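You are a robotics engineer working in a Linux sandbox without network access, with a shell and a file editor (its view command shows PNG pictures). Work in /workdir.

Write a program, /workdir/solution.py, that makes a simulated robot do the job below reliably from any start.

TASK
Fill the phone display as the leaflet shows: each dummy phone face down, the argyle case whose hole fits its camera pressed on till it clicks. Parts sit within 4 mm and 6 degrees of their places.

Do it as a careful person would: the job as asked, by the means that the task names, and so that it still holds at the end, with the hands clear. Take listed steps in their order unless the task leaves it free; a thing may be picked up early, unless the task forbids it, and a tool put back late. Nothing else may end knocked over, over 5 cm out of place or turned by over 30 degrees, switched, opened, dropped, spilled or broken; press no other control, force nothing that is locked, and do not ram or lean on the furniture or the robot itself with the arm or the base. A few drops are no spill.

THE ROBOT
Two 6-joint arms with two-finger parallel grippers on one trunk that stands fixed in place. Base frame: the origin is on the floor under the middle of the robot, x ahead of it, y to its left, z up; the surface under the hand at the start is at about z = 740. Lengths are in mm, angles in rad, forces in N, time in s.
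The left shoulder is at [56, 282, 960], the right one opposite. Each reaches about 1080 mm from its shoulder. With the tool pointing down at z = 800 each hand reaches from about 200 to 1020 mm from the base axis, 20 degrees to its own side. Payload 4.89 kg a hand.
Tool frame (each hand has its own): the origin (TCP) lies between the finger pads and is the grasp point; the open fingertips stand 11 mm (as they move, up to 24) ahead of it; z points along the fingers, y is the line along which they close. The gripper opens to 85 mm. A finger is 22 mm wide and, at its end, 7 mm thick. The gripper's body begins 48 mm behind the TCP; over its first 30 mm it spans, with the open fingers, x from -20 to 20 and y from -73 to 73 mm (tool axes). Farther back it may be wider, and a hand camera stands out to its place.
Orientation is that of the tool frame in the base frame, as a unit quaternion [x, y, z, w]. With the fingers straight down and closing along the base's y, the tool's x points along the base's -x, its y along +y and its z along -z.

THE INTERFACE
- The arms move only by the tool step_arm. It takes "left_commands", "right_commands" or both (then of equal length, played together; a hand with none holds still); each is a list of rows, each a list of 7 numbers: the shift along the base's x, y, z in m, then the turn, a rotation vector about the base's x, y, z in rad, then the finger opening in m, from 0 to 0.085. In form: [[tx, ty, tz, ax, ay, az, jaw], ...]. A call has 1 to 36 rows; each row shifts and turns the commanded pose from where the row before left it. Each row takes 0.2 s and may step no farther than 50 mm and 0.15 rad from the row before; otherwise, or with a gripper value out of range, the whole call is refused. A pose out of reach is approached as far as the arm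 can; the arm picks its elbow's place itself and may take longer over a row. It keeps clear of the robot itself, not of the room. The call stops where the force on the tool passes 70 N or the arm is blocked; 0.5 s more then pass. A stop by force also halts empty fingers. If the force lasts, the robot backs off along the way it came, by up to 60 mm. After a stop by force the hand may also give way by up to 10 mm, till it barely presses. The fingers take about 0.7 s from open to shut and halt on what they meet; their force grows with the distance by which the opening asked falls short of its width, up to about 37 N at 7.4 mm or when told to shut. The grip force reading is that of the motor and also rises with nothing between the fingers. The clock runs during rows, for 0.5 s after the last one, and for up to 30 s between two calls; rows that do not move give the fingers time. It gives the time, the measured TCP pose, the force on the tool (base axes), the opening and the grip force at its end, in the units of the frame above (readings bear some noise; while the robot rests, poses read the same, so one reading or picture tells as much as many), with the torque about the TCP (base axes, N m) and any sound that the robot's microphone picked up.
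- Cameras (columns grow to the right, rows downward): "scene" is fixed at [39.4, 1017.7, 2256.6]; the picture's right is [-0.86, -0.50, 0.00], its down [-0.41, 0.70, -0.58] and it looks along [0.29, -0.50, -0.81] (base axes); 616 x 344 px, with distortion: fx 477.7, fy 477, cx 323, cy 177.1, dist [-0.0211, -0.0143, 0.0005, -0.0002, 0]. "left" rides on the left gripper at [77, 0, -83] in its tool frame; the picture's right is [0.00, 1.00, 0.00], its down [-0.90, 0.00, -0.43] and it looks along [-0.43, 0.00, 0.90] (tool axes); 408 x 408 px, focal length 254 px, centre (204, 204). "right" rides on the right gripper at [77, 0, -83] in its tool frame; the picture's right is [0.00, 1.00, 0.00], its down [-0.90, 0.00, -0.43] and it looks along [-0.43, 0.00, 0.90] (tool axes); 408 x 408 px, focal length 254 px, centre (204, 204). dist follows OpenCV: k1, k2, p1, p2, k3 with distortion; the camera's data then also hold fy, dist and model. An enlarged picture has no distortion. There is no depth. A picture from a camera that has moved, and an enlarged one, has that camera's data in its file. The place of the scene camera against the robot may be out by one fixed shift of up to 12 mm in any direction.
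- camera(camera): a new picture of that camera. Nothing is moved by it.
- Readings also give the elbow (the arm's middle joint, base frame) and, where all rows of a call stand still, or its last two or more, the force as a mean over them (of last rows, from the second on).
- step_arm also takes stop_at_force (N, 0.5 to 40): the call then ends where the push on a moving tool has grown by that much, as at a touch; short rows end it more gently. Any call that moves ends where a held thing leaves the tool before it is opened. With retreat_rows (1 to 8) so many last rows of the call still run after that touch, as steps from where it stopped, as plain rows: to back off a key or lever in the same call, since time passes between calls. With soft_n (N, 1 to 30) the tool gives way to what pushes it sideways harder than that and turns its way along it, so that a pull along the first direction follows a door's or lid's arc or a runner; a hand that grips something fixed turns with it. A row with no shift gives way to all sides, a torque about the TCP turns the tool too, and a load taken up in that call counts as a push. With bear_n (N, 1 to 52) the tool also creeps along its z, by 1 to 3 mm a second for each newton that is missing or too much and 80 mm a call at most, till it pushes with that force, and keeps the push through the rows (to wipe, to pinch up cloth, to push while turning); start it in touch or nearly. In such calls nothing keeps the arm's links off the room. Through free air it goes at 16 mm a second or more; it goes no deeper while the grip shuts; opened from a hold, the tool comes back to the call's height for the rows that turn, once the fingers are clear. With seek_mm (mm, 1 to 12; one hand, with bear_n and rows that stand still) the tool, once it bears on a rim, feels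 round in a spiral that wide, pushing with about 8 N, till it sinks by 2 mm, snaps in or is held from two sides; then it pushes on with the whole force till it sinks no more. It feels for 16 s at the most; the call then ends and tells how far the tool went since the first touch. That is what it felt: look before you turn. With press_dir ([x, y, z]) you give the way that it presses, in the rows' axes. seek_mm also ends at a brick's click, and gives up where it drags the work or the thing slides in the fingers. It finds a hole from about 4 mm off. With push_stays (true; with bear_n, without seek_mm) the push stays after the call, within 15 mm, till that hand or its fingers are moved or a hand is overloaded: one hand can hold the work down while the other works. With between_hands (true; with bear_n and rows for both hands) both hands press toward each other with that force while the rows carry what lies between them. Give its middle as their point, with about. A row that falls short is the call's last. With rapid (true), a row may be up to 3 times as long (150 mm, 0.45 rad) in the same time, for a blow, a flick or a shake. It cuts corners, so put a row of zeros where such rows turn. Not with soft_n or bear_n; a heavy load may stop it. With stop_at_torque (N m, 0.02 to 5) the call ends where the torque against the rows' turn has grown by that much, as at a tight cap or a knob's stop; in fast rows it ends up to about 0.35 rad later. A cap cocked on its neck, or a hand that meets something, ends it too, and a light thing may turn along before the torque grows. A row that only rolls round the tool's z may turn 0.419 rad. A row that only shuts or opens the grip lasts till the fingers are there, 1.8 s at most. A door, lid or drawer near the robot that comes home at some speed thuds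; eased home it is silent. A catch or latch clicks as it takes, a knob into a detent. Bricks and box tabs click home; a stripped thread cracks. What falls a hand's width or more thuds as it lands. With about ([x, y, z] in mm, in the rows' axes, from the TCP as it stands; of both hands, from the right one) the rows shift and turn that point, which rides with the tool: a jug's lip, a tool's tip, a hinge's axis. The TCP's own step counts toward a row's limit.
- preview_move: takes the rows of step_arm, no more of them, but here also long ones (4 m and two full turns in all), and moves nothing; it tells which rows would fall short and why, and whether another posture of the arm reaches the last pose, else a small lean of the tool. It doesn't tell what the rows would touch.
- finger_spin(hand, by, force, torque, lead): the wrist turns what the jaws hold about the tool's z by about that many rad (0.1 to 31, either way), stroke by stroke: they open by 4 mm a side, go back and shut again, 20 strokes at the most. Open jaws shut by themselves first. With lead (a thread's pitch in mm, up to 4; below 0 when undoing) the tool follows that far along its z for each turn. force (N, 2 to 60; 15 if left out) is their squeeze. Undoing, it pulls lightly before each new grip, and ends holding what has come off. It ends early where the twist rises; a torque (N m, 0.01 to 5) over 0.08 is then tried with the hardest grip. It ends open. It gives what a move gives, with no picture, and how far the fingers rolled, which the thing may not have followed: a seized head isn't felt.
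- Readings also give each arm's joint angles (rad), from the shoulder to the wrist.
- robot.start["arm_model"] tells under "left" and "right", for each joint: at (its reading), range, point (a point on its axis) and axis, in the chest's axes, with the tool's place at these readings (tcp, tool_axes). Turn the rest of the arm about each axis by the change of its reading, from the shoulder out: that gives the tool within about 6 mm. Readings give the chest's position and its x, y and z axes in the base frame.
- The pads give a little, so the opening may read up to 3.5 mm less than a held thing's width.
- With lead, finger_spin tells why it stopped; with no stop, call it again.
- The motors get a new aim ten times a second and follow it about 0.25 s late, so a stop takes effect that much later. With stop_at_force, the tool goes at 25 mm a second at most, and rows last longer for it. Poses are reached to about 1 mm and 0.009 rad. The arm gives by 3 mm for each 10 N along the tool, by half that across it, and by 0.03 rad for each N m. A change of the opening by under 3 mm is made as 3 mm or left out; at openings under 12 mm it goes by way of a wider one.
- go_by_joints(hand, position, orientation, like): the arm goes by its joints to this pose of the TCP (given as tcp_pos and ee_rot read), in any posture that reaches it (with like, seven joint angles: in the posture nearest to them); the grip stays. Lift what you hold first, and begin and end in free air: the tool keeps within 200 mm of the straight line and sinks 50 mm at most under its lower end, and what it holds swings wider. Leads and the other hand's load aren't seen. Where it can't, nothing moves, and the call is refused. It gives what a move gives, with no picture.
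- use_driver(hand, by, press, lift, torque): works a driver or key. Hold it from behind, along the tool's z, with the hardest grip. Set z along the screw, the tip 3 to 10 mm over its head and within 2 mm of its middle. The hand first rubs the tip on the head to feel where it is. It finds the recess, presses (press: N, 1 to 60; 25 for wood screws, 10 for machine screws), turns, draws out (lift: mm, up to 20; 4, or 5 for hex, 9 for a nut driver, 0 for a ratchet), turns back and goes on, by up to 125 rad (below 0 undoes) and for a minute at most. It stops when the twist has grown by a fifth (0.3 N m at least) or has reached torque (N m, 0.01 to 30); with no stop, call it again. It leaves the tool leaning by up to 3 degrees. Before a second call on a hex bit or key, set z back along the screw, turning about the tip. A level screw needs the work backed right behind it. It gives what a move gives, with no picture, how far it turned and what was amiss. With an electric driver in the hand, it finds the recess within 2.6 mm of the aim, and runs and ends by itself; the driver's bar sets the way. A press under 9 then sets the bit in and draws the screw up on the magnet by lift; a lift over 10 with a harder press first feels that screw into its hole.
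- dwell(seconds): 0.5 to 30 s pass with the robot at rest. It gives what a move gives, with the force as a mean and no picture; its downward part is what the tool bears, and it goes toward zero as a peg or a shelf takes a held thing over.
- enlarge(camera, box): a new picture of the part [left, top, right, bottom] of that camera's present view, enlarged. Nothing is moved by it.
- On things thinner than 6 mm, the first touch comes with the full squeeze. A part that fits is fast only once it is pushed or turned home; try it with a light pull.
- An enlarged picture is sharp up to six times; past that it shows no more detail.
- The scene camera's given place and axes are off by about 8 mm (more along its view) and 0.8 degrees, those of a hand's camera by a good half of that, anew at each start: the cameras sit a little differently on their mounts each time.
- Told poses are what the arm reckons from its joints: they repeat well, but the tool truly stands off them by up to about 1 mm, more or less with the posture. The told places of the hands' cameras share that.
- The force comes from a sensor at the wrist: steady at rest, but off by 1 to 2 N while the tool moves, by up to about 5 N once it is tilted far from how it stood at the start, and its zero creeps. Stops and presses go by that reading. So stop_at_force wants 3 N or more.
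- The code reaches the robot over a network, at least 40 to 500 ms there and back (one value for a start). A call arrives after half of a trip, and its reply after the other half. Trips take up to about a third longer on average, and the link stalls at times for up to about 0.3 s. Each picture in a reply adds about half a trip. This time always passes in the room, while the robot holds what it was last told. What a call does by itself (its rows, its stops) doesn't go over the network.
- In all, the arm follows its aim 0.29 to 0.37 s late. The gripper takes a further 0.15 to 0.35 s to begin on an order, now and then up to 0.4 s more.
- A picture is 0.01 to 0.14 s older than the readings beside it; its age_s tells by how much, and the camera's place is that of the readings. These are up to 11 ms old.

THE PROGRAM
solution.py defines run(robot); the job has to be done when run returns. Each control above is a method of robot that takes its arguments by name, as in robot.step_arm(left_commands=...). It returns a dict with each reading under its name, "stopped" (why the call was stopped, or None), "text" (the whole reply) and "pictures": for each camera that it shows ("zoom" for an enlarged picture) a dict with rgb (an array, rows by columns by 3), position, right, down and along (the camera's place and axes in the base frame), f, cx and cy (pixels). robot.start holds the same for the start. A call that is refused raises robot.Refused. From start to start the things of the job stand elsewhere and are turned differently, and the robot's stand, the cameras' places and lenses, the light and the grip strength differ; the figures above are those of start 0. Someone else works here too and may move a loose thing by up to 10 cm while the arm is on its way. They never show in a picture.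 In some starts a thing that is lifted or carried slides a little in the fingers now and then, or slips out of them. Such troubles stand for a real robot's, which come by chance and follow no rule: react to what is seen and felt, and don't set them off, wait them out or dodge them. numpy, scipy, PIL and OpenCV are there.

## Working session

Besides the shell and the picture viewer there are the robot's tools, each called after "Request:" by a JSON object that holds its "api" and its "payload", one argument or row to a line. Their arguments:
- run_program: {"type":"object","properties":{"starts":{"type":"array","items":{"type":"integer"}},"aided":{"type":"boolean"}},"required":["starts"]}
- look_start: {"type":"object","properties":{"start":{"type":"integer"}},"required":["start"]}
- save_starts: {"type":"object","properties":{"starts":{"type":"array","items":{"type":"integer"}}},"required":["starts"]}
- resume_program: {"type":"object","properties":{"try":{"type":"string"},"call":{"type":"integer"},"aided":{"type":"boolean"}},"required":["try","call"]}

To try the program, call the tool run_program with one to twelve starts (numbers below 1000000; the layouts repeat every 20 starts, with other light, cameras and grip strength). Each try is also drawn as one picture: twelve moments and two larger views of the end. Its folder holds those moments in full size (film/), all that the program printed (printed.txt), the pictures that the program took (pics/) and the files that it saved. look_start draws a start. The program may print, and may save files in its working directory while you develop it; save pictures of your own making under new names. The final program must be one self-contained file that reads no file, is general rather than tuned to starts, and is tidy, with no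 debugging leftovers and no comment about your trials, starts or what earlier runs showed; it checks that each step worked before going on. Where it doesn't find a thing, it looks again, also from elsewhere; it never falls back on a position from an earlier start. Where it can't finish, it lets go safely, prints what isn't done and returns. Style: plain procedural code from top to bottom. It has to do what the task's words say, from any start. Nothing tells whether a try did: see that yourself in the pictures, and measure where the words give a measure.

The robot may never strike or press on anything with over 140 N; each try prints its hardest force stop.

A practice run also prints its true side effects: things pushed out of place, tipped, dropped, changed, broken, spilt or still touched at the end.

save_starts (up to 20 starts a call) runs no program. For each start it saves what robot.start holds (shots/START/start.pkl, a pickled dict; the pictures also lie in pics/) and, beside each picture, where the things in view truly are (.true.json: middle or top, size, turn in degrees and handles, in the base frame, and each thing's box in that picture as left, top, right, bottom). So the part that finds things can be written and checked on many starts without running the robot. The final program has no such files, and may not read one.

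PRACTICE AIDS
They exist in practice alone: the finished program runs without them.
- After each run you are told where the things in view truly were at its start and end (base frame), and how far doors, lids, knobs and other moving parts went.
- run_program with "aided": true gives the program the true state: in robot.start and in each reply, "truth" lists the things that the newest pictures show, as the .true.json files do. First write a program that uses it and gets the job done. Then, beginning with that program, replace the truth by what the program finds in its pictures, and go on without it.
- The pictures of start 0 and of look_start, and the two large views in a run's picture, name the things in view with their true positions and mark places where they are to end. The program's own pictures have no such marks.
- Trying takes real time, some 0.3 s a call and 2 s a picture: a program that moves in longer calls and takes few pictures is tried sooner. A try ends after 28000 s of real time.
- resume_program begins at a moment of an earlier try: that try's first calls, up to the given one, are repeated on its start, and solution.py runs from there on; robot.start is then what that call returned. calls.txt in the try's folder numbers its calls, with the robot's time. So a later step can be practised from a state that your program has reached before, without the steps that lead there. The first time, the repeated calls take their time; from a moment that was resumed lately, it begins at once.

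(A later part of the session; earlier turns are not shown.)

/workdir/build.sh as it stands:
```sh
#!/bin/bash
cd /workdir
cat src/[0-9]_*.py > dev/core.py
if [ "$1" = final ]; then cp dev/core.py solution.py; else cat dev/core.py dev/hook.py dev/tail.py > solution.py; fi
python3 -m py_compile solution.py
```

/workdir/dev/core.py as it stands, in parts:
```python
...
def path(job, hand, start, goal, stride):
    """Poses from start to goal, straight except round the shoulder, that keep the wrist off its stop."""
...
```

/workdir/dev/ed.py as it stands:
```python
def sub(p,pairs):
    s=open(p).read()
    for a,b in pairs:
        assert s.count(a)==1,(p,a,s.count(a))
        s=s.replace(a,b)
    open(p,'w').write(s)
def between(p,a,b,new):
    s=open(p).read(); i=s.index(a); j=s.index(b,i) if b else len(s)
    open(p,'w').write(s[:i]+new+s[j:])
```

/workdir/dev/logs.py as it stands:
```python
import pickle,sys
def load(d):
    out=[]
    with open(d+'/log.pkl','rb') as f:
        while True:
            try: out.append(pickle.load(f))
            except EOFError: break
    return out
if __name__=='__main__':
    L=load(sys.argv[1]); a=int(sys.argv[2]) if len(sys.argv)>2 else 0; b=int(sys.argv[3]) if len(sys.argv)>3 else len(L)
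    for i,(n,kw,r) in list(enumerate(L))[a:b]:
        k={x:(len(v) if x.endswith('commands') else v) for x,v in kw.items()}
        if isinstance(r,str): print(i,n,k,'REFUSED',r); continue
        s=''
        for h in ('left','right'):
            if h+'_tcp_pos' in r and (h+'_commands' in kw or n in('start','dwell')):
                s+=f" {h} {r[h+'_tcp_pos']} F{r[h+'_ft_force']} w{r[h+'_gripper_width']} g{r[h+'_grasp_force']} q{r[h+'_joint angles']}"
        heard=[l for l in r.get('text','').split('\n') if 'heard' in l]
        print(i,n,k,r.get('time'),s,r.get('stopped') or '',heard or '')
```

```bash
cd /workdir; cat src/5_parts.py src/6_plans.py
```

```text
# ---------------------------------------------------------------- seeing the parts

def shape(name):
    return PHONE_SHAPE if name in PHONES else CASE_SHAPE


def place_of(name):
    return (PHONES + CASES).index(name) % 5


def rounded(half_x, half_y, radius, spacing):
    """Points round a rectangle with rounded corners, and their outward normals."""
    cores, angles = [], []
    for quarter, signs in enumerate([(1, 1), (-1, 1), (-1, -1), (1, -1)]):
        corner = np.multiply(signs, (half_x, half_y))
        side = corner * ((-2, 0) if quarter % 2 == 0 else (0, -2))
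        count = round(np.linalg.norm(side) / spacing)
        cores += [corner] * 3 + [corner + side * (k + 0.5) / count for k in range(count)]
        angles += [90 * quarter + a for a in [15, 45, 75] + [90] * count]
    normals = np.stack([np.cos(np.radians(angles)), np.sin(np.radians(angles)), np.zeros(len(angles))], 1)
    return np.c_[cores, np.zeros(len(cores))] + radius * normals, normals


def mark(name, margin=0.0):
    """The rim of a phone's camera or a case's hole, grown by a margin."""
    x, y, half_x, half_y = MARKS[place_of(name)]
    radius = (4.0 if half_x or half_y else 5.5) + (1.5 if name in CASES else 0.0)
    points, normals = rounded(half_x, half_y, radius + margin, 4.0)
    return points + [x, y, 13.5 if name in PHONES else 12.5], normals


def probes(view, name, pose, marked=True):
    """Where the part shows edges in this view: its outline, the rim of its top face, and its mark.

    Each row holds a point and its outward normal in the part's frame; how much a fall in brightness,
    a rise in brightness and a change of colour count there; and the side (0 to 3) or the mark (4).
    """
    length, width, radius, profile = shape(name)
    points, normals = rounded(length - radius, width - radius, radius, 4.5)
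    sides = np.round(np.arctan2(normals[:, 1], normals[:, 0] * 1.01) / (np.pi / 2)) % 4
    rings = np.array([points - inset * normals + [0, 0, height] for inset, height in profile])
    eye = apply(inverse(pose), view["camera"][:3, 3])
    leans = ((rings - eye) * normals).sum(-1) / np.maximum(eye[2] - rings[..., 2], 1.0)
    outline = rings[leans.argmax(0), np.arange(len(points))]
    table = np.c_[outline, normals, np.ones((len(points), 3)), sides]
    if name in PHONES:
        wall = (leans.max(0) - leans[-1]) * view["f"] > 2.0
        crease = np.c_[rings[-1], normals, np.tile([1, 0, 0], (len(points), 1)), sides]
        table[wall, 6] = 0.0
        table = np.vstack([table, crease[wall]])
    if name == "clear case":
        panel = points - CLEAR_PANEL[0] * normals + [0, 0, CLEAR_PANEL[1]]
        table = np.vstack([table, np.c_[panel, table[:, 3:]]])
    if marked:
        points, normals = mark(name)
        table = np.vstack([table, np.c_[points, normals, np.tile([1, 1, 1, 4], (len(points), 1))]])
    return table


def find_edges(view, pose, table, reach):
    """Look across each probe for the nearest strong edge, up to about reach mm away.

    Gives the probes' normals in the picture (pixels per mm), the edges' offsets (mm) and strengths
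    (0 to 1), and which probes are in view.
    """
    points, normals, weights = table[:, :3], table[:, 3:6], table[:, 6:9]
    pixels = project(view, apply(pose, points))
    along = project(view, apply(pose, points + np.cross([0, 0, 1], normals))) - pixels
    outward = project(view, apply(pose, points + normals)) - pixels
    along /= np.linalg.norm(along, axis=1, keepdims=True) + 1e-9
    outward -= along * (outward * along).sum(1, keepdims=True)
    scale = np.linalg.norm(outward, axis=1, keepdims=True) + 1e-9
    half = int(2 * reach * min(np.median(scale), 4.0)) + 4
    steps = np.arange(-half, half + 1) / 2
    lines = (pixels[:, None] + steps[:, None] * (outward / scale)[:, None]).astype(np.float32)
    seen = cv2.remap(view["free"], lines, None, cv2.INTER_NEAREST).all(1)
    profiles = sum(cv2.remap(view["smooth"], lines + np.float32(k * along[:, None]), None, cv2.INTER_LINEAR)
                   for k in (-2, -1, 0, 1, 2)) / 5
    profiles = profiles / (profiles.mean(1, keepdims=True) + 20.0) @ TONE_AXES
    change = profiles[:, 4:] - profiles[:, :-4]
    kinds = [np.minimum(change[..., 0], 0), np.maximum(change[..., 0], 0), np.linalg.norm(change[..., 1:], axis=-1)]
    change = np.linalg.norm(np.stack(kinds, -1) * weights[:, None], axis=-1)
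    before, middle, after = change[:, :-2], change[:, 1:-1], change[:, 2:]
    peaks = middle * (middle > before) * (middle >= after) * seen[:, None]
    offsets = (steps[3:-3] + 0.25 * (before - after) / np.minimum(before - 2 * middle + after, -1e-6)) / scale
    best = (np.arange(len(points)), np.argmax(np.sqrt(peaks) / (1 + (offsets / reach) ** 2), 1))
    return outward, np.where(peaks[best] > 0, offsets[best], 0.0), peaks[best] / (peaks[best] + 0.15), seen


def fit(views, name, start, spread, reaches=WIDE, marked=True):
    """Move the part onto the edges in these views; spread tells how far it may shift and turn."""
    step, stiffness = np.zeros(6), np.diag(1.0 / np.square(spread))
    for reach in reaches:
        pose = start @ nudge(step)
        trials = [start @ nudge(step + small) for small in 0.1 * np.eye(6)]
        slopes, offsets, weights = [], [], []
        for view in views:
            table = probes(view, name, pose, marked)
            outward, offset, strength, _ = find_edges(view, pose, table, reach)
            pixels = [project(view, apply(trial, table[:, :3])) for trial in [pose] + trials]
            squares = (outward ** 2).sum(1) + 1e-9
            slopes.append((((pixels[1:] - pixels[0]) * outward).sum(-1) / squares).T / 0.1)
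            offsets.append(offset)
            weights.append(strength * squares)
        slopes, offsets, weights = np.vstack(slopes), np.concatenate(offsets), np.concatenate(weights)
        change = np.zeros(6)
        for tolerance in (reach, reach / 2, reach / 3, reach / 3):
            weighted = slopes.T * weights / (1 + ((slopes @ change - offsets) / tolerance) ** 2)
            change = np.linalg.solve(weighted @ slopes + stiffness, weighted @ offsets - stiffness @ step)
        step += change
    return start @ nudge(step)


def edge_strengths(view, name, pose, slack):
    """How strong an edge each probe in view meets where this pose has it: for the four sides and the mark."""
    table = probes(view, name, pose)
    reach = slack * (0.3 + 0.7 * distance(view["camera"], pose) / view["f"])
    _, offsets, strengths, seen = find_edges(view, pose, table, reach)
    strengths = strengths / (1 + (offsets / reach) ** 4)
    groups = [strengths[seen & (table[:, 9] == group)] for group in range(5)]
    return [np.r_[group, np.zeros(max(0, 5 - len(group)))] for group in groups]


def agreement(views, name, pose):
    """A keen measure for comparing poses that differ by little."""
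    return float(np.mean([group.mean() for view in views for group in edge_strengths(view, name, pose, 1.0)]))


def refine(views, name, start, spread):
    """The best of several fits from round this pose, lest an edge close by mislead one of them."""
    poses = [fit(views, name, start @ shift(x, y), spread, NARROW)
             for x, y in ((0, 0), (2.5, 0), (-2.5, 0), (0, 2.5), (0, -2.5))]
    return max(poses + [fit(views, name, start, spread)], key=lambda pose: agreement(views, name, pose))


def clarity(view, name, pose):
    """How clearly the front, left, back and right show along most of their length (0 to about 1)."""
    allowance = 1.5 if name == "clear case" else 1.0
    return allowance * np.array([np.median(side) for side in edge_strengths(view, name, pose, 1.8)[:4]])


def support(view, name, pose):
    sides = clarity(view, name, pose)
    return float(np.sqrt(sides.min() * sides.prod() ** 0.25))


def outlined(view, name, pose):
    """Whether at least three sides show where a part is expected."""
    return np.sort(clarity(view, name, pose))[1] > 0.3


def face(pose):
    return grid(pose @ shift(z=12.0), 45, 20, 3.0)


def colour_miss(view, name, pose):
    """How far the colour within the outline is from this part's; about 1 is the limit of likeness."""
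    values, seen = sample(view, "tones", face(pose))
    if seen.mean() < 0.3:
        return np.inf
    misses = []
    for wanted in np.array([TONES[name]] + CLEAR_TINTS * (name == "clear case")):
        allowed = np.r_[0.3 + 0.35 * abs(wanted[0]), [0.05 + 0.3 * np.linalg.norm(wanted[1:])] * 2]
        misses.append(np.linalg.norm((np.median(values[seen], 0) - wanted) / allowed))
    return float(min(misses))


def mark_contrast(view, name, pose):
    """How much the camera or hole stands out at the place where this pose has it. Glints are left out."""
    zones = []
    for margins in ((-3.5, -2.7, -2.0), (-1.0, -0.5), (2.0, 2.7, 3.5)):
        values, seen = sample(view, "tones", apply(pose, [mark(name, margin)[0] for margin in margins]))
        if name in CASES:
            seen &= values[..., 0] < 0.2
        if seen.mean() < 0.3:
            return 0.0
        zones.append(np.median(values[seen], 0) * (0.5, 1, 1))
    return float(np.linalg.norm(zones[0] - zones[2]) + np.linalg.norm(zones[1] - zones[2]))


def orient(views, name, pose):
    """Turn the pose so that x points to the camera end; give it with the lead of that end over the other."""
    turned = pose @ turn("z", 180)
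    lead = sum(mark_contrast(view, name, pose) - mark_contrast(view, name, turned) for view in views)
    return (pose, lead) if lead >= 0 else (turned, -lead)


def rectangles(view):
    """Level poses of everything in the view that has about the outline of a part."""
    step, z = 2.0, TABLE_Z + MAT_THICKNESS
    middle = unproject(view, view["centre"] - [0, 40], z)
    half = 0.95 * np.linalg.norm(middle - view["camera"][:3, 3])
    found = []
    for yaw in range(0, 180, 5):
        points = grid(level(*middle[:2], z + 9.0, yaw), half, half, step)
        image, seen = sample(view, "tones", points)
        score = cv2.blur(np.float32(seen), (29, 57)) > 0.9
        for axis, offset, length in ((0, 28, 15), (1, 14, 39)):
            change = np.roll(image, 1, axis) - np.roll(image, -1, axis)
            kernel = (lambda n: (n, 1)) if axis == 0 else (lambda n: (1, n))
            change = np.linalg.norm(cv2.blur(change, kernel(7)), axis=-1)
            change = cv2.dilate(change / (change + 0.15), np.ones(kernel(3)))
            change = np.exp(cv2.blur(np.log(change + 0.02), kernel(length)))
            score = score * np.roll(change, offset, axis) * np.roll(change, -offset, axis)
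        score = cv2.GaussianBlur(score, (0, 0), 1.0) ** 0.25
        for row, column in np.argwhere((score > 0.35) & (score == cv2.dilate(score, np.ones((9, 9))))):
            found.append((score[row, column], *points[row, column, :2], yaw))
    found, poses = np.reshape(sorted(found, reverse=True), (-1, 4)), []
    while len(found):
        poses.append(level(*found[0, 1:3], z, found[0, 3]))
        found = found[np.linalg.norm(found[:, 1:3] - found[0, 1:3], axis=1) > 20.0]
    return poses


def likeness(view, name, pose):
    """How well outline, colour and mark agree that this part lies at this pose (0 to about 1)."""
    contrast = mark_contrast(view, name, pose)
    colour = np.exp(-colour_miss(view, name, pose) ** 2 / 2)
    return float(support(view, name, pose) * colour * contrast / (contrast + 0.05))


def ground(job, pose):
    """The height of the display, the mat or the table under the middle of this pose."""
    for top, half in ((job["display"], PLATE_HALF), (job["mat"], MAT_HALF)):
        if outside(top, half, pose[:3, 3]) < 0:
            return top[2, 3]
    return job["mat"][2, 3] - MAT_THICKNESS


def at_height(view, pose, z):
    """The level pose at this height whose top shows at the same place in the view."""
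    x, y, _ = unproject(view, project(view, apply(pose, [0, 0, 12.0])), z + 12.0)
    return level(x, y, z, heading(pose))


def recognise(job, views, sought):
    """The pose of each part that shows in these views: where it was, or anywhere if it is sought."""
    guesses = []
    for view in views:
        outlines = [at_height(view, pose, ground(job, pose)) for pose in rectangles(view)]
        starts = [(name, pose, reaches) for name, pose in job["parts"].items() for reaches in (NARROW, WIDE)]
        for name, start, reaches in starts + list(itertools.product(sought, outlines, [WIDE])):
            if colour_miss(view, name, start) < 1.3:
                pose, _ = orient([view], name, fit([view], name, start, LYING, reaches, marked=False))
                if pose[2, 3] > ground(job, pose) - 8.0:
                    guesses.append((likeness(view, name, pose), name, pose))
    found = {}
    for quality, name, pose in sorted(guesses, key=lambda guess: -guess[0]):
        taken = sum((outside(other, shape(name)[:2], face(pose)) < 0).mean() for other in found.values())
        if quality > LIKE_ENOUGH and name not in found and taken < 0.3:
            found[name] = pose
    return found


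def note_parts(job, views):
    """Note where the loose parts lie. One that was last seen outside these views is left as it was."""
    sought = [name for name in PHONES + CASES if name not in job["done"] and (
        name not in job["parts"] or any(sample(view, "tones", face(job["parts"][name]))[1].mean() > 0.8 for view in views))]
    found = {name: pose for name, pose in recognise(job, views, sought).items() if name in sought}
    job["parts"].update(found)
    return found


def survey(job, x, height):
    """Look over the whole table, along a line this far from the display."""
    stops = [(apply(job["display"], [x, y * SIDE[hand], 0]), hand) for hand in HANDS for y in (400, 130)]
    return note_parts(job, [look_at(job, target, height, hand) for target, hand in stops
                            if lookout(job, target, height, HANDS)])


def search(job, name):
    """Find a part that is not where it was thought to be: first round that place, then everywhere."""
    last = job["parts"].pop(name, None)
    if last is not None:
        for offset, height in (((0, 0, 0), 300.0), ((-50, 70, 0), 250.0), ((-50, -70, 0), 250.0)):
            target = last[:3, 3] + offset
            if lookout(job, target, height, HANDS) and name in note_parts(job, [look_at(job, target, height)]):
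                return
    for x, height in ((-140, 380), (-30, 330), (-190, 280)):
        if name in survey(job, x, height):
            return
    raise Trouble(f"the {name} was not found")


def locate(job, views, name, guess):
    """The exact pose from several views: flat on the mat, table or display, or leaning on something."""
    x, y, z = apply(guess, [0, 0, 12.0])
    mat_z = job["mat"][2, 3]
    starts = [(level(x, y, mat_z + step, heading(guess)), FLAT, 1.06)
              for step in (0.0, -MAT_THICKNESS, PLATE_THICKNESS)] + [(guess, LYING, 1.0)]
    for height, lean in itertools.product((10, 20, 30), ((8, 0), (-8, 0), (0, 7), (0, -7))):
        starts.append((level(x, y, mat_z + height, heading(guess)) @ turn("xy", lean) @ shift(z=-12.0), LYING, 1.0))
    poses = [fit(views, name, start, spread) for start, spread, _ in starts]
    scores = [agreement(views, name, pose) * favour for pose, (_, _, favour) in zip(poses, starts)]
    best = int(np.argmax(scores))
    return refine(views, name, poses[best], starts[best][1])

# ---------------------------------------------------------------- choosing arm and grip

def grip_pose(width, along, pitch, flip=0, clearance=2.5):
    """The tool in a part's frame, with the fingertips at this opening just above the underside."""
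    height = clearance + 11.0 * abs(np.sin(np.radians(pitch)))
    return shift(along, 0, height) @ turn("z", flip) @ turn("y", pitch) @ DOWN @ shift(z=-fingertip(width))


def strain(job, hand, pose):
    """How awkward it is for this arm to work at this pose and to look at it from above."""
    if not in_reach(job, hand, pose, raised(pose, 50.0), raised(pose, LOOK_HEIGHT)):
        return np.inf
    bearing, span, roll = posture(job, hand, pose)
    crossing = -SIDE[hand] * bearing
    return 0.3 * max(0, crossing - 30) + 0.2 * max(0, 190 - span, span - 780) + 0.3 * max(0, abs(roll) - 150)


def finger_room(job, name, pose, along):
    """The free width for a finger on the part's left and on its right."""
    gaps = np.arange(2.0, 27.0)
    rooms = []
    for side in (1, -1):
        points = apply(pose, [[(along + x, side * (shape(name)[1] + gap), 4.0) for x in (-14, -5, 5, 14)]
                              for gap in gaps])
        blocked = np.zeros(len(gaps), bool)
        for top, half in footprints(job, name):
            blocked |= ((outside(top, half, points) < 0) & (apply(inverse(top), points)[..., 2] < 0)).any(1)
        rooms.append(gaps[blocked].min(initial=gaps[-1]))
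    return np.array(rooms)


def ways(job, name, pose, target, flips=(0,)):
    """Each way to take the part from this pose to the target, best first."""
    found = []
    for along in (0, 16, -16):
        rooms = finger_room(job, name, pose, along)
        for hand, flip, pitch in itertools.product(HANDS, flips, (0, 10, -10, 20, -20)):
            grip = grip_pose(2 * shape(name)[1], along, pitch, flip)
            cost = strain(job, hand, pose @ grip)
            if cost < np.inf:
                cost += strain(job, hand, target @ grip) + 3 * np.maximum(0, 20 - rooms).sum()
                cost += pitch ** 2 / 10 + abs(along) / 4 + 2 * (hand != job["active"])
            if cost < np.inf:
                found.append({"cost": cost, "hand": hand, "grip": grip, "rooms": rooms, "target": target})
    return sorted(found, key=lambda way: way["cost"])


def free_spots(job, name):
    """Poses on the mat with room all round, spread out, the roomiest first."""
    rim = rounded(*shape(name)[:2], 0.0, 20.0)[0]
    middles = grid(job["mat"], MAT_HALF[0], MAT_HALF[1], 15.0).reshape(-1, 3)
    spots = []
    for yaw in heading(job["mat"]) + np.array([0, 60, -60]):
        points = middles[:, None] + apply(turn("z", yaw), rim)
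        room = np.min([outside(top, half, points).min(1) for top, half in footprints(job, name)], 0)
        room[outside(job["mat"], MAT_HALF, points).max(1) > -8.0] = 0.0
        room = np.minimum(room, 50.0) - 0.01 * np.linalg.norm(middles - job["mat"][:3, 3], axis=1)
        while room.max() > 18.0:
            middle = middles[room.argmax()]
            spots.append(level(*middle, yaw))
            room[np.linalg.norm(middles - middle, axis=1) < 70.0] = 0.0
    return spots


def choose_way(job, name, target, aside=False):
    """The best way to the target; or to a spot on the mat, if the target is better reached from there."""
    pose = job["parts"][name]
    options = [] if aside else ways(job, name, pose, target)
    if not options or options[0]["cost"] > 30.0:
        for spot in free_spots(job, name):
            onward = ways(job, name, spot, target)
            if onward and not close(spot, pose, 30.0, 20.0):
                options += [{**way, "cost": way["cost"] + onward[0]["cost"] + 30.0}
                            for way in ways(job, name, pose, spot, (0, 180))[:3]]
    for way in sorted(options, key=lambda option: option["cost"])[:12]:
        hand, pick, drop = way["hand"], pose @ way["grip"], way["target"] @ way["grip"]
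        take_turn(job, hand)
        if route_clear(job, hand, [raised(pick, LOOK_HEIGHT), pick, raised(pick, 50.0), raised(drop, 45.0), drop]):
            return way
    raise Trouble(f"neither arm can move the {name}")
```

```bash
cd /workdir; cat src/7_handling.py src/9_main.py; cat dev/hook.py dev/tail.py dev/summ.py
```

```text
# ---------------------------------------------------------------- handling

def inspect(job, name, hand):
    """Look at the part from above and from both sides, and note its exact pose."""
    for height in (190.0, 215.0, 170.0):
        views = [look_at(job, apply(job["parts"][name], [0, 0, 12.0]), height, hand)]
        note_parts(job, views)
        guess = job["parts"][name]
        views += [look_at(job, apply(guess, [0, 0, 12.0]) + [0, side, 0], height, hand) for side in (70.0, -70.0)]
        pose, lead = orient(views, name, locate(job, views, name, guess))
        report("inspect", name, pose, [likeness(view, name, pose) for view in views] + [lead], views, inverse(pose) @ guess)
        if np.median([likeness(view, name, pose) for view in views]) > 0.8 * LIKE_ENOUGH:
            job["parts"][name] = pose
            return
        search(job, name)
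    raise Trouble("it could not be made out")


def confirm(job, name, way):
    """Come close over the grip and make sure that the part still lies there."""
    hand, pose = way["hand"], job["parts"][name]
    travel(job, hand, raised(pose @ way["grip"], LOOK_HEIGHT))
    go(job, hand, raised(pose @ way["grip"], 45.0))
    view = look(job, hand)
    seen = fit([view], name, pose, FLAT, (2.5, 1.5, 1.0))
    report("confirm", name, seen, [likeness(view, name, seen), support(view, name, seen), colour_miss(view, name, seen), mark_contrast(view, name, seen)], [view], inverse(pose) @ seen)
    if not outlined(view, name, seen) or not close(seen, pose, 3.5, 3.0):
        raise Trouble("it does not lie as it did")


def grasp(job, name, way):
    """Lower the fingers beside the part, close them, and lift it."""
    hand, width = way["hand"], 2 * shape(name)[1]
    margins = np.clip((way["rooms"] - 8.0) / 2, 2.0, 8.0)
    goal = job["parts"][name] @ shift(y=(margins[0] - margins[1]) / 2) @ way["grip"]
    job["jaw"][hand] = width + margins.sum()
    go(job, hand, goal @ shift(z=-35.0))
    go(job, hand, goal @ shift(z=-16.0), within=1.0)
    if touch(job, hand, goal, 4.0, 5.0) and distance(tool(job, hand), goal) > 4.0:
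        raise Trouble("a finger met something on the way down")
    set_jaw(job, hand, 0.0)
    if abs(opening(job, hand) - width) > 3.5:
        raise Trouble("the fingers did not close on its sides")
    job["held"] = {"name": name, "hand": hand, "grip": way["grip"], "from": job["parts"].pop(name)}
    go(job, hand, raised(tool(job, hand), max(20.0, CARRY_Z - job["held"]["from"][2, 3])), 15.0)


def still_held(job):
    held = job["held"]
    return held is not None and abs(opening(job, held["hand"]) - 2 * shape(held["name"])[1]) < 4.0


def measure_grip(job, view):
    """See how the part now sits in the fingers."""
    name = job["held"]["name"]
    if not still_held(job):
        raise Trouble("it slipped out of the fingers")
    expected = view["tool"] @ inverse(job["held"]["grip"])
    pose = fit([view], name, expected, UNMOVED, NARROW)
    best = 1.15 * agreement([view], name, pose) + 0.03
    first = best
    for x, z, pitch in itertools.product((0, -5, 5, -11, 11), (0, -4), (0, -7, 7)):
        other = fit([view], name, expected @ shift(x, 0, z) @ turn("y", pitch), SLIPPED)
        if agreement([view], name, other) > best:
            pose, best = other, agreement([view], name, other)
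    report("grip", name, pose, [first, best, support(view, name, pose), clarity(view, name, pose).round(2)], [view], inverse(expected) @ pose)
    if not outlined(view, name, pose):
        raise Trouble("it could not be made out in the fingers")
    job["held"]["grip"] = inverse(pose) @ view["tool"]


def hover(job, target, height, within=2.0):
    go(job, job["held"]["hand"], raised(target, height) @ job["held"]["grip"], 35.0, within)


def lay_down(job, target):
    """Lower the held part until it touches, and let go."""
    name, hand, grip = (job["held"][key] for key in ("name", "hand", "grip"))
    touched = touch(job, hand, raised(target, -6.0) @ grip)
    job["parts"][name] = tool(job, hand) @ inverse(grip)
    report("laid", name, job["parts"][name], [touched], [], inverse(target) @ job["parts"][name])
    set_jaw(job, hand, 2 * shape(name)[1] + 12.0)
    job["held"] = None
    rise(job, hand, tool(job, hand)[2, 3] + 30.0)
    job["jaw"][hand] = OPEN


def put_on(job, spot):
    """Carry the held part to a free spot and lay it there."""
    hover(job, spot, max(15.0, CARRY_Z - spot[2, 3]))
    hover(job, spot, 18.0)
    lay_down(job, spot)


def put_in_pocket(job, seat):
    """Carry the held part to its seat on the display, measuring both anew from close by, and lay it there."""
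    name, hand = job["held"]["name"], job["held"]["hand"]
    low = 11.0 if name in PHONES else 20.0
    for height in (CARRY_Z - job["display"][2, 3], low):
        hover(job, job["display"] @ seat, height)
        view = look(job, hand)
        measure_grip(job, view)
        follow_display(job, view)
        report("display", "display", job["display"], [], [view])
    hover(job, job["display"] @ seat, low, 0.4)
    lay_down(job, job["display"] @ seat)


def let_go(job):
    """After trouble: put back what is still held, and get the open hand clear."""
    held = job["held"]
    if still_held(job):
        try:
            put_on(job, held["from"])
        except Trouble as trouble:
            print(f"{held['name']}: {trouble}")
    if still_held(job):
        here = tool(job, held["hand"]) @ inverse(held["grip"])
        lay_down(job, raised(here, TABLE_Z - here[2, 3]))
    if job["held"] is not None:
        here = tool(job, held["hand"]) @ inverse(held["grip"])
        job["parts"][held["name"]], job["held"] = level(*here[:2, 3], job["mat"][2, 3], heading(here)), None
    hand = job["active"]
    if job["jaw"][hand] == 0.0:
        set_jaw(job, hand, min(OPEN, opening(job, hand) + 12.0))
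    rise(job, hand, TABLE_Z + 110.0)
    set_jaw(job, hand, OPEN)


def bring(job, name, seat, aside=False):
    """Take the part to its seat on the display, by way of a spot on the mat if need be."""
    for _ in range(3):
        if name not in job["parts"]:
            search(job, name)
        target = job["display"] @ seat
        inspect(job, name, choose_way(job, name, target, aside)["hand"])
        way = choose_way(job, name, target, aside)
        confirm(job, name, way)
        report("way", name, way["target"], [way["cost"], way["hand"], way["rooms"], way["target"] is target], [], way["grip"])
        grasp(job, name, way)
        measure_grip(job, look(job, way["hand"]))
        if way["target"] is target:
            put_in_pocket(job, seat)
            return
        put_on(job, way["target"])
        if aside:
            return
    raise Trouble("no arm got it to the display")


def check_pocket(job, name, height=170.0):
    """Look at the part's pocket; give the part's pose on the display if it lies about there, else None."""
    seat = pocket(place_of(name))
    view = look_at(job, apply(job["display"] @ seat, [-20.0, 0, 0]), height, job["active"])
    follow_display(job, view)
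    pose, _ = orient([view], name, refine([view], name, job["display"] @ seat, FLAT))
    report("pocket", name, pose, [likeness(view, name, pose), support(view, name, pose), colour_miss(view, name, pose), mark_contrast(view, name, pose)], [view], inverse(job["display"] @ seat) @ pose)
    if not outlined(view, name, pose) or colour_miss(view, name, pose) > 1.5:
        return None
    job["parts"][name] = pose
    return inverse(job["display"]) @ pose


def press(job, name):
    """Press the case down with the fingertips until it clicks."""
    top = job["display"] @ pocket(place_of(name)) @ shift(z=14.0)
    options = []
    for hand, along, pitch in itertools.product(HANDS, (0, 11, -11), (0, 10, -10, 20, -20)):
        pose = top @ grip_pose(20.0, along, pitch, clearance=0.0)
        cost = strain(job, hand, pose) + abs(pitch) + abs(along + 11 * np.sign(pitch)) / 2
        options.append((cost + 5 * (hand != job["active"]), hand, pose))
    _, hand, pose = min(options, key=lambda option: option[0])
    travel(job, hand, raised(pose, 50.0))
    set_jaw(job, hand, 20.0)
    go(job, hand, raised(pose, 14.0))
    touch(job, hand, raised(pose, -6.0))
    report("touch", name, tool(job, hand), [], [], inverse(pose) @ tool(job, hand))
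    for force in (34, 48):
        if not job["clicked"]:
            play(job, hand, still(job, hand, 14), bear_n=force, soft_n=3, press_dir=[0, 0, -1])
    report("pressed", name, tool(job, hand), [job["clicked"]], [], inverse(pose) @ tool(job, hand))
    rise(job, hand, pose[2, 3] + 40.0)
    job["jaw"][hand] = OPEN

# ---------------------------------------------------------------- the job

def report(*args):
    pass


def new_job(robot):
    start = robot.start
    shoulders = {hand: np.add(start["arm_model"][hand]["point"][0], start["chest position"]) for hand in HANDS}
    return {"robot": robot, "reading": start, "shoulder": shoulders, "jaw": dict.fromkeys(HANDS, OPEN),
            "active": HANDS[0], "mount": {hand: np.zeros(6) for hand in HANDS},
            "mat tone": dict.fromkeys(HANDS, tones(MAT_COLOUR)), "mat": None, "display": None,
            "display lost": False, "parts": {}, "held": None, "clicked": False, "joined": set(), "done": set()}


def get_bearings(job, _):
    """Find the display, calibrate both hand cameras on it, and look for the parts."""
    for hand in HANDS:
        park(job, hand)
    find_display(job)
    heights = []
    for hand in HANDS:
        calibrate(job, hand)
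        print('CAL', hand, job['mount'][hand].round(2), job['display'][:3,3].round(2), heading(job['display']))
        heights.append(job["display"][2, 3])
    job["mat"] = job["display"] @ shift(MAT_X, 0, np.mean(heights) - heights[-1] - PLATE_THICKNESS)
    survey(job, -140, 380)
    report("survey", "all", None, job["parts"], [])


def seated(pose, name, within):
    return pose is not None and close(pose, pocket(place_of(name)), within, within)


def seat_phone(job, name):
    job["done"].discard(name)
    bring(job, name, pocket(place_of(name)))
    if not seated(check_pocket(job, name), name, 2.5):
        raise Trouble("it does not lie well in its pocket")
    job["done"].add(name)


def bare_phone(job, name):
    """The pose on the display of this case's phone, with the case out of the way; None if it is in the case."""
    home, phone = pocket(place_of(name)), PHONES[place_of(name)]
    in_the_way = name in job["parts"] and close(job["parts"][name], job["display"] @ home, 50.0, 181.0)
    if in_the_way:
        bring(job, name, home, aside=True)
    pose = check_pocket(job, phone)
    if name in job["joined"] or in_the_way and pose is None:
        job["joined"].add(name)
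        job["parts"].pop(phone, None)
        return None
    if not seated(pose, phone, 3.5):
        find_display_again(job)
        pose = check_pocket(job, phone)
    if not seated(pose, phone, 3.5):
        persist(job, seat_phone, phone)
        raise Trouble("its phone had to be seated again")
    return pose


def fit_case(job, name):
    """Lay the case on its phone and press it home."""
    home, under = pocket(place_of(name)), bare_phone(job, name)
    if under is not None:
        home = level(*(0.7 * under[:2, 3] + 0.3 * home[:2, 3]), 0.0, 0.7 * heading(under))
    job["clicked"] = False
    bring(job, name, home)
    if not seated(check_pocket(job, name), name, 4.5):
        raise Trouble("it does not lie well on its phone")
    press(job, name)
    if not job["clicked"] and name not in job["joined"]:
        raise Trouble("it did not click")
    job["joined"].add(name)
    job["done"].add(name)


def check_finished(job, name):
    """Make sure that the cased phone lies in its pocket; put it back there if two looks say that it does not."""
    if name in job["done"]:
        if seated(check_pocket(job, name), name, 3.0):
            return
        find_display_again(job)
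        if seated(check_pocket(job, name, 220.0), name, 3.0):
            return
        job["done"].remove(name)
    fit_case(job, name)


def persist(job, step, name):
    """Do a step, starting it afresh after each trouble; tell whether it worked."""
    for _ in range(6):
        try:
            if job["display lost"]:
                find_display_again(job)
            step(job, name)
            return True
        except (Trouble, job["robot"].Refused) as trouble:
            print(f"{name}: {trouble}")
            let_go(job)
    return False


def run(robot):
    job = new_job(robot)
    try:
        for hand in HANDS:
            draw_back(job, hand)
        if persist(job, get_bearings, "display"):
            for name in PHONES:
                persist(job, seat_phone, name)
            for phone, name in zip(PHONES, CASES):
                if phone in job["done"]:
                    persist(job, fit_case, name)
            for name in [name for name in CASES if name in job["done"]]:
                persist(job, check_finished, name)
        for hand in HANDS:
            park(job, hand)
    except (Trouble, robot.Refused) as trouble:
        print(f"Stopped: {trouble}")
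    missing = [name for name in PHONES + CASES if name not in job["done"]]
    print("Not done: " + ", ".join(missing) if missing else "The display is filled.")


_NAME={'white dummy phone':'white phone','gold dummy phone':'gold phone','black dummy phone':'black phone','green dummy phone':'green phone','red dummy phone':'red phone',
'small grey argyle case':'grey case','small blue argyle case':'blue case','small pink argyle case':'pink case','small purple argyle case':'purple case','small clear argyle case':'clear case','phone display':'display'}
_REC=[]
def _hook(rec): _REC.append(rec)
def _six(p):
    return np.r_[p[:3,3],Rotation.from_matrix(p[:3,:3]).as_rotvec(degrees=True)]
def report(kind,name,pose,values,views,rel=None):
    import pickle
    if name=='all':
        for n,p in values.items(): report(kind,n,p,[],[])
        return
    rec=_REC[0]; t={_NAME.get(k):v for k,v in rec.truth.items()}.get(name)
    f=lambda a:'('+' '.join(f'{x:.1f}' for x in a)+')'
    s=f"#{rec.n} {kind:8s}{name:12s} {f(pose[:3,3])} h{heading(pose):.1f} s{slope(pose):.1f}"
    if t and kind in('inspect','confirm','grip','survey','pocket','display'):
        c=apply(pose,[0,0,-2.25 if name=='display' else 7 if name in PHONES else 6.5])
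        s+=f" err{f(c-t['centre'])} dh{wrap(heading(pose)-t['yaw']-90):.1f} T{t.get('tilt')}"
    if rel is not None: s+=' rel'+f(_six(rel))
    s+=' '+' '.join(f'{v:.2f}' if isinstance(v,(float,np.floating)) else str(v) for v in values)
    print(s,flush=True)
    with open('fits.pkl','ab') as g:
        pickle.dump(dict(kind=kind,name=name,pose=pose,n=rec.n,truth=t,rel=rel,values=values,views=[{k:(v[k].astype(np.uint8) if k=='rgb' else v[k]) for k in('camera','tool','f','centre','rgb','free')}|{'mat':tones(v['smooth'][0,0])-v['tones'][0,0]} for v in views]),g)


# ======== development recorder ========
import pickle as _pk, time as _tm
class _Rec:
    def __init__(s, robot):
        s._r = robot; s.start = robot.start; s.Refused = robot.Refused
        s._f = open('log.pkl', 'wb'); _pk.dump(('start', {}, robot.start), s._f); s.truth = {}; s.n = 0
    def __getattr__(s, name):
        def call(**kw):
            try:
                r = getattr(s._r, name)(**kw)
            except s.Refused as e:
                _pk.dump((name, kw, str(e)), s._f); s._f.flush(); raise
            s.n += 1
            _pk.dump((name, kw, r), s._f); s._f.flush()
            for t in r.get('truth') or []: s.truth[t['name']] = t
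            return r
        return call
_run = run
def run(robot):
    r = _Rec(robot)
    if '_hook' in globals(): _hook(r)
    t = _tm.process_time()
    _run(r)
    print('CPU', round(_tm.process_time() - t, 1))
"""One short summary per run: troubles, worst errors, margins."""
import sys,re,glob,numpy as np
sys.path.insert(0,'/workdir/dev')
from logs import load
for d in sys.argv[1:]:
    L=open(d+'/printed.txt').read().split('\n'); out=[]
    st={}
    for l in L:
        if l.startswith('#'):
            k=l.split()[1]; m=re.search(r'err\((.*?)\) dh(\S+)',l); r=re.search(r'rel\((.*?)\)(.*)',l)
            if m:
                e=np.array(m[1].split(),float); st.setdefault(k,[]).append(np.r_[abs(e),abs(float(m[2]))])
                if k!='survey' and (abs(e).max()>2.5 or abs(float(m[2]))>2): out.append('   ! '+l[:170])
            if k=='grip':
                s=np.array(r[1].split(),float)
                if abs(s).max()>2: out.append('   slip? '+l[:190])
            if k=='way' and (float(r[2].split()[0])>25 or 'False' in l): out.append('   '+l[:150])
            if k=='pressed' and 'False' in l: out.append('   '+l[:150])
        elif l and not l.startswith('CAL'): out.append('   '+l[:200])
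    G=load(d); F=[(np.linalg.norm(r[h+'_ft_force']),i) for i,(n,kw,r) in enumerate(G) if isinstance(r,dict) and 'left_ft_force' in r for h in('left','right') if 'bear_n' not in kw]
    stops=[(i,r['stopped'][:40]) for i,(n,kw,r) in enumerate(G) if isinstance(r,dict) and r.get('stopped') and 'stop_at_force' not in kw]
    heard=[(i,re.search('heard: (.*)',r['text'])[1][:20]) for i,(n,kw,r) in enumerate(G) if isinstance(r,dict) and 'heard' in r.get('text','')]
    print(d,' '.join(f"{k}{np.max(v,0).round(1)}" for k,v in st.items() if k in('inspect','grip','pocket')),'F%.0f@%d'%max(F),stops,'snaps',sum('snap' in h for _,h in heard),[h for h in heard if 'snap' not in h[1]])
    print('\n'.join(out))
```

```bash
cd /workdir; ls runs | tail; grep -n -B6 -A10 "did not close" runs/019_start13*/printed.txt | cut -c1-200; cat dev/logs.py; cat dev/offline.py
```

```text
014_start9
015_start9
016_start9
017_start1
017_start3
017_start5
018_start12
018_start17
019_start13
019_start19
54-#175 display display      (473.4 164.7 757.4) h-0.2 s0.0 err(0.4 -0.3 0.1) dh-0.2 T0 
55-#177 laid    green phone  (480.2 79.8 756.9) h-0.4 s0.1 rel(0.0 0.2 -0.5 0.1 0.0 -0.3) True
56-#182 pocket  green phone  (480.3 79.6 756.5) h-0.4 s0.1 err(0.3 -0.4 -0.5) dh-0.4 T0 rel(-0.0 -0.1 -1.0 -0.0 0.1 -0.3) 0.72 0.76 0.19 1.54
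57-#190 inspect red phone    (328.5 372.8 747.1) h1.5 s0.0 err(0.5 -0.2 -0.9) dh-0.5 T0 rel(0.1 -0.1 0.6 -0.3 -0.0 -0.0) 0.80 0.74 0.60 7.41
58-#194 confirm red phone    (328.8 372.7 747.0) h1.6 s0.2 err(0.8 -0.3 -1.0) dh-0.4 T0 rel(0.3 -0.2 -0.1 -0.0 0.2 0.1) 0.81 0.84 0.20 3.10
59-#194 way     red phone    (480.2 -5.3 757.5) h-0.1 s0.0 rel(16.0 0.0 22.6 0.0 180.0 0.0) 9.81 left [26. 26.] True
60:red phone: the fingers did not close on its sides
61-#208 inspect red phone    (313.8 289.8 747.1) h20.0 s0.2 err(0.8 -0.2 -0.9) dh-0.0 T0 rel(-0.1 -0.2 -0.4 -0.7 -0.2 0.1) 0.75 0.72 0.62 7.50
62-#212 confirm red phone    (314.1 289.6 747.0) h20.0 s0.3 err(1.1 -0.4 -1.0) dh0.0 T0 rel(0.2 -0.2 -0.1 -0.0 0.2 0.0) 0.78 0.84 0.33 3.24
63-#212 way     red phone    (480.2 -5.3 757.5) h-0.1 s0.0 rel(16.0 0.0 22.6 0.0 180.0 0.0) 8.24 left [26. 26.] True
64-#218 grip    red phone    (313.7 289.5 797.7) h20.1 s0.4 err(0.7 -0.5 -1.3) dh0.1 T0 rel(-0.3 -0.2 0.2 -0.1 0.4 -0.2) 0.79 0.79 0.81 [0.83 0.86 0.79 0.83]
65-#220 grip    red phone    (480.6 -5.3 795.2) h-0.1 s3.8 err(1.1 -0.3 -0.8) dh-0.1 T4 rel(0.8 0.3 -2.6 -0.2 -4.0 -0.0) 0.65 0.70 0.84 [0.85 0.84 0.83 0.86]
66-#220 display display      (473.6 164.8 757.4) h-0.1 s0.0 err(0.6 -0.2 0.1) dh-0.1 T0 
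67-#222 grip    red phone    (480.8 -5.3 768.3) h-0.2 s0.3 err(0.8 -0.2 -0.7) dh-0.2 T1 rel(0.2 -0.3 0.1 -0.0 -0.0 0.1) 0.82 0.82 0.83 [0.83 0.84 0.83 0.85]
68-#222 display display      (473.7 164.8 757.3) h-0.1 s0.0 err(0.7 -0.2 0.0) dh-0.1 T0 
69-#226 laid    red phone    (480.1 -5.6 756.7) h-0.2 s0.3 rel(-0.2 -0.3 -0.5 -0.3 -0.0 -0.0) True
70-#231 pocket  red phone    (479.5 -5.7 756.4) h-0.2 s0.0 err(0.5 -0.7 -0.6) dh-0.2 T0 rel(-0.7 -0.2 -0.7 0.0 0.0 -0.0) 0.80 0.83 0.23 3.29
import pickle,sys
def load(d):
    out=[]
    with open(d+'/log.pkl','rb') as f:
        while True:
            try: out.append(pickle.load(f))
            except EOFError: break
    return out
if __name__=='__main__':
    L=load(sys.argv[1]); a=int(sys.argv[2]) if len(sys.argv)>2 else 0; b=int(sys.argv[3]) if len(sys.argv)>3 else len(L)
    for i,(n,kw,r) in list(enumerate(L))[a:b]:
        k={x:(len(v) if x.endswith('commands') else v) for x,v in kw.items()}
        if isinstance(r,str): print(i,n,k,'REFUSED',r); continue
        s=''
        for h in ('left','right'):
            if h+'_tcp_pos' in r and (h+'_commands' in kw or n in('start','dwell')):
                s+=f" {h} {r[h+'_tcp_pos']} F{r[h+'_ft_force']} w{r[h+'_gripper_width']} g{r[h+'_grasp_force']} q{r[h+'_joint angles']}"
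        heard=[l for l in r.get('text','').split('\n') if 'heard' in l]
        print(i,n,k,r.get('time'),s,r.get('stopped') or '',heard or '')
"""Rebuild views from a logged run."""
import sys,re,glob,pickle,numpy as np
sys.path.insert(0,'/workdir/dev')
from logs import load
import core as C
from scipy.spatial.transform import Rotation
NAME={'white dummy phone':'white phone','gold dummy phone':'gold phone','black dummy phone':'black phone','green dummy phone':'green phone','red dummy phone':'red phone',
'small grey argyle case':'grey case','small blue argyle case':'blue case','small pink argyle case':'pink case','small purple argyle case':'purple case','small clear argyle case':'clear case','phone display':'display'}
class Fake:
    def __init__(s,r): s.r=r
    def camera(s,camera): return s.r
def truth_pose(t):
    n=NAME[t['name']]; c=np.array(t['centre'],float)
    if n=='display': return C.level(c[0],c[1],c[2]+2,t['yaw']+90)
    return C.level(c[0],c[1],c[2]-(7 if 'phone' in n else 6.4),t['yaw']+90)
def views(d):
    L=load(d); txt=open(d+'/printed.txt').read()
    job=C.new_job(type('R',(),{'start':L[0][2]}))
    for h,m,p,y in re.findall(r'CAL (\w+) \[(.*?)\] \[(.*?)\] (\S+)',txt):
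        job['mount'][h]=np.array(m.split(),float); job['display']=C.level(*np.array(p.split(),float),float(y))
    out=[];T={}
    for i,(n,kw,r) in enumerate(L):
        if isinstance(r,str): continue
        if 'left_tcp_pos' in r: job['reading']=r
        now={NAME[t['name']]:t for t in r.get('truth') or [] if t['name'] in NAME}
        T.update(now)
        if n=='camera':
            job['robot']=Fake(r); v=C.look(job,kw['camera']); v['hand']=kw['camera']; v['call']=i; v['truth']=dict(T); v['now']=now; v['width']=C.opening(job,kw['camera']); out.append(v)
    return job,out,T
import cv2
def overlay(v,n,p,k=4,pad=14,mask=False,crop=True):
    tb=C.probes(v,n,p); px=C.project(v,C.apply(p,tb[:,:3]))
    im=np.clip(v['rgb'],0,255).astype(np.uint8)[...,::-1].copy()
    if mask: im[cv2.Canny(v['free'],50,100)>0]=(0,255,255)
    x0,y0=np.clip(px.min(0)-pad,0,400).astype(int); x1,y1=np.clip(px.max(0)+pad,8,408).astype(int)
    if not crop: x0=y0=0;x1=y1=408
    im=cv2.resize(im[y0:y1,x0:x1],None,fx=k,fy=k,interpolation=cv2.INTER_CUBIC)
    out,off,st,seen=C.find_edges(v,p,tb,2.0)
    f=lambda q:tuple(((q-[x0,y0]+.5)*k-.5).round().astype(int))
    for q,o,d,s,se in zip(px,out,off,st,seen):
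        cv2.circle(im,f(q),1,(0,255,0) if se else (128,128,128),-1)
        if s>0.05 and abs(d)>.4: cv2.circle(im,f(q+o*d),1,(0,0,255),-1)
    return im
def fits(d):
    out=[]
    with open(d+'/fits.pkl','rb') as f:
        while True:
            try: r=pickle.load(f)
            except EOFError: break
            for v in r['views']:
                v['rgb']=v['rgb'].astype(np.float32); v['smooth']=cv2.GaussianBlur(v['rgb'],(0,0),0.6); v['tones']=C.tones(v['smooth'])-v['mat']
            out.append(r)
    return out
def show(d,kinds,names=None,out='/tmp/m.png',cols=4,k=2,crop=True,sel=None):
    from mont import mont
    I=[]
    for r in fits(d):
        if r['kind'] in kinds and (not names or r['name'] in names) and (not sel or r['n'] in sel):
            for v in r['views']:
                im=overlay(v,r['name'],r['pose'],k,25,True,crop); cv2.putText(im,f"{r['n']} {r['kind']}",(2,12),0,.45,(255,255,255)); I.append(im)
    mont(I,out,cols)
```

```bash
cd /workdir; python3 dev/logs.py runs/019_start13 191 204 | cut -c1-200; python3 - <<'E'
import sys; sys.path.insert(0,'dev')
from logs import load
L=load('runs/019_start13')
for i in range(188,206):
    n,kw,r=L[i]
    t=[t for t in r.get('truth') or [] if 'red' in t['name']]
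    print(i,n,r.get('time'),t[0]['centre'] if t else None,t[0]['yaw'] if t else None, r.get('left_tcp_pos'))
E
```

```text
191 preview_move {'left_commands': 16} None   
192 step_arm {'left_commands': 3} 374.3  left [345.1, 373.5, 879.8] F[-0.5, 0.2, 0.0] w85.2 g0.0 q[-0.318, -0.382, 0.0, 2.588, 2.204, 1.574, -0.293]  
193 step_arm {'left_commands': 3} 376.0  left [344.1, 373.0, 815.0] F[0.0, 0.4, 1.0] w85.2 g0.0 q[-0.319, -0.159, 0.0, 2.697, 2.534, 1.573, -0.295]  
194 camera {'camera': 'left'} None   
195 step_arm {'left_commands': 2} 378.8  left [344.2, 373.4, 804.7] F[-0.8, 0.3, 0.9] w70.3 g0.0 q[-0.328, -0.113, 0.0, 2.71, 2.595, 1.564, -0.304]  
196 step_arm {'left_commands': 2} 380.3  left [344.2, 373.4, 785.7] F[-0.6, 0.5, 1.1] w70.3 g0.1 q[-0.319, -0.016, 0.0, 2.737, 2.728, 1.571, -0.288]  
197 step_arm {'left_commands': 7, 'stop_at_force': 5.0} 382.6  left [345.3, 373.4, 772.1] F[-0.9, 0.3, 0.6] w70.3 g0.1 q[-0.319, 0.063, 0.0, 2.74, 2.8, 1.571, -0.297] stopped in row 7 (left hand): the
198 step_arm {'left_commands': 2} 384.9  left [345.4, 373.5, 772.4] F[-0.8, 0.3, 1.0] w0.0 g23.7 q[-0.319, 0.061, 0.0, 2.74, 2.798, 1.573, -0.297]  
199 step_arm {'left_commands': 2} 386.8  left [345.4, 373.5, 772.4] F[-0.3, 0.7, 0.9] w12.0 g0.0 q[-0.319, 0.061, 0.0, 2.74, 2.798, 1.573, -0.297]  
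200 step_arm {'left_commands': 6} 389.1  left [345.4, 373.6, 850.1] F[-0.7, 0.1, 0.2] w12.0 g0.1 q[-0.319, -0.295, 0.0, 2.641, 2.344, 1.573, -0.295]  
201 step_arm {'left_commands': 2} 391.6  left [345.4, 373.5, 850.0] F[-0.8, 0.1, 0.0] w84.8 g0.2 q[-0.319, -0.295, 0.0, 2.641, 2.344, 1.571, -0.295]  
202 preview_move {'left_commands': 15} None   
203 step_arm {'left_commands': 3} 393.7  left [384.1, 372.7, 850.2] F[-0.8, -0.1, 0.2] w84.8 g0.0 q[-0.232, -0.038, 0.0, 2.393, 2.128, 1.627, -0.225]  
188 camera None [328.0, 373.0, 755.0] -88.0 None
189 step_arm 371.0 [328.0, 373.0, 755.0] -88.0 [384.1, 303.1, 851.4]
190 camera None [328.0, 373.0, 755.0] -88.0 None
191 preview_move None [328.0, 373.0, 755.0] -88.0 None
192 step_arm 374.3 [328.0, 373.0, 755.0] -88.0 [345.1, 373.5, 879.8]
193 step_arm 376.0 [328.0, 373.0, 755.0] -88.0 [344.1, 373.0, 815.0]
194 camera None [328.0, 373.0, 755.0] -88.0 None
195 step_arm 378.8 [313.0, 290.0, 755.0] -69.0 [344.2, 373.4, 804.7]
196 step_arm 380.3 [313.0, 290.0, 755.0] -69.0 [344.2, 373.4, 785.7]
197 step_arm 382.6 [313.0, 290.0, 755.0] -70.0 [345.3, 373.4, 772.1]
198 step_arm 384.9 [313.0, 290.0, 755.0] -70.0 [345.4, 373.5, 772.4]
199 step_arm 386.8 [313.0, 290.0, 755.0] -70.0 [345.4, 373.5, 772.4]
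200 step_arm 389.1 [313.0, 290.0, 755.0] -70.0 [345.4, 373.6, 850.1]
201 step_arm 391.6 [313.0, 290.0, 755.0] -70.0 [345.4, 373.5, 850.0]
202 preview_move None [313.0, 290.0, 755.0] -70.0 None
203 step_arm 393.7 [313.0, 290.0, 755.0] -70.0 [384.1, 372.7, 850.2]
204 camera None [313.0, 290.0, 755.0] -70.0 None
205 step_arm 396.3 [313.0, 290.0, 755.0] -70.0 [369.0, 359.6, 850.0]
```

```bash
cd /workdir; python3 - <<'E'
import sys; sys.path.insert(0,'dev')
from ed import sub
sub('dev/hook.py',[("_REC=[]\n","""_REC=[]
import builtins as _bi
def print(*a,**k):
    s=' '.join(str(x) for x in a)
    with open('dbg.txt','a') as g: g.write(s+'\\n')
    if not s.startswith(('#','CAL')): _bi.print(s,flush=True)
""")])
sub('dev/summ.py',[("L=open(d+'/printed.txt')","L=open(d+'/dbg.txt' if glob.glob(d+'/dbg.txt') else d+'/printed.txt')")])
sub('dev/offline.py',[("open(d+'/printed.txt')","open(d+'/dbg.txt' if glob.glob(d+'/dbg.txt') else d+'/printed.txt')")])
E
./build.sh; python3 - <<'E'
import sys; sys.path.insert(0,'/workdir/dev')
from logs import load
L=load('/workdir/runs/019_start13'); print(L[197][2]['stopped'])
E
ls runs/019_start13; du -sh runs; df -h /workdir | tail -1
```

```text
stopped in row 7 (left hand): the force on the tool changed by as much as was asked; the commanded pose now lies on the row's line, as far along as the tool got
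calls.txt
film
film.png
fits.pkl
log.pkl
pics
printed.txt
solution.py
2.0G	runs
/dev/vda        252G  3.5G   78G   5% /
```

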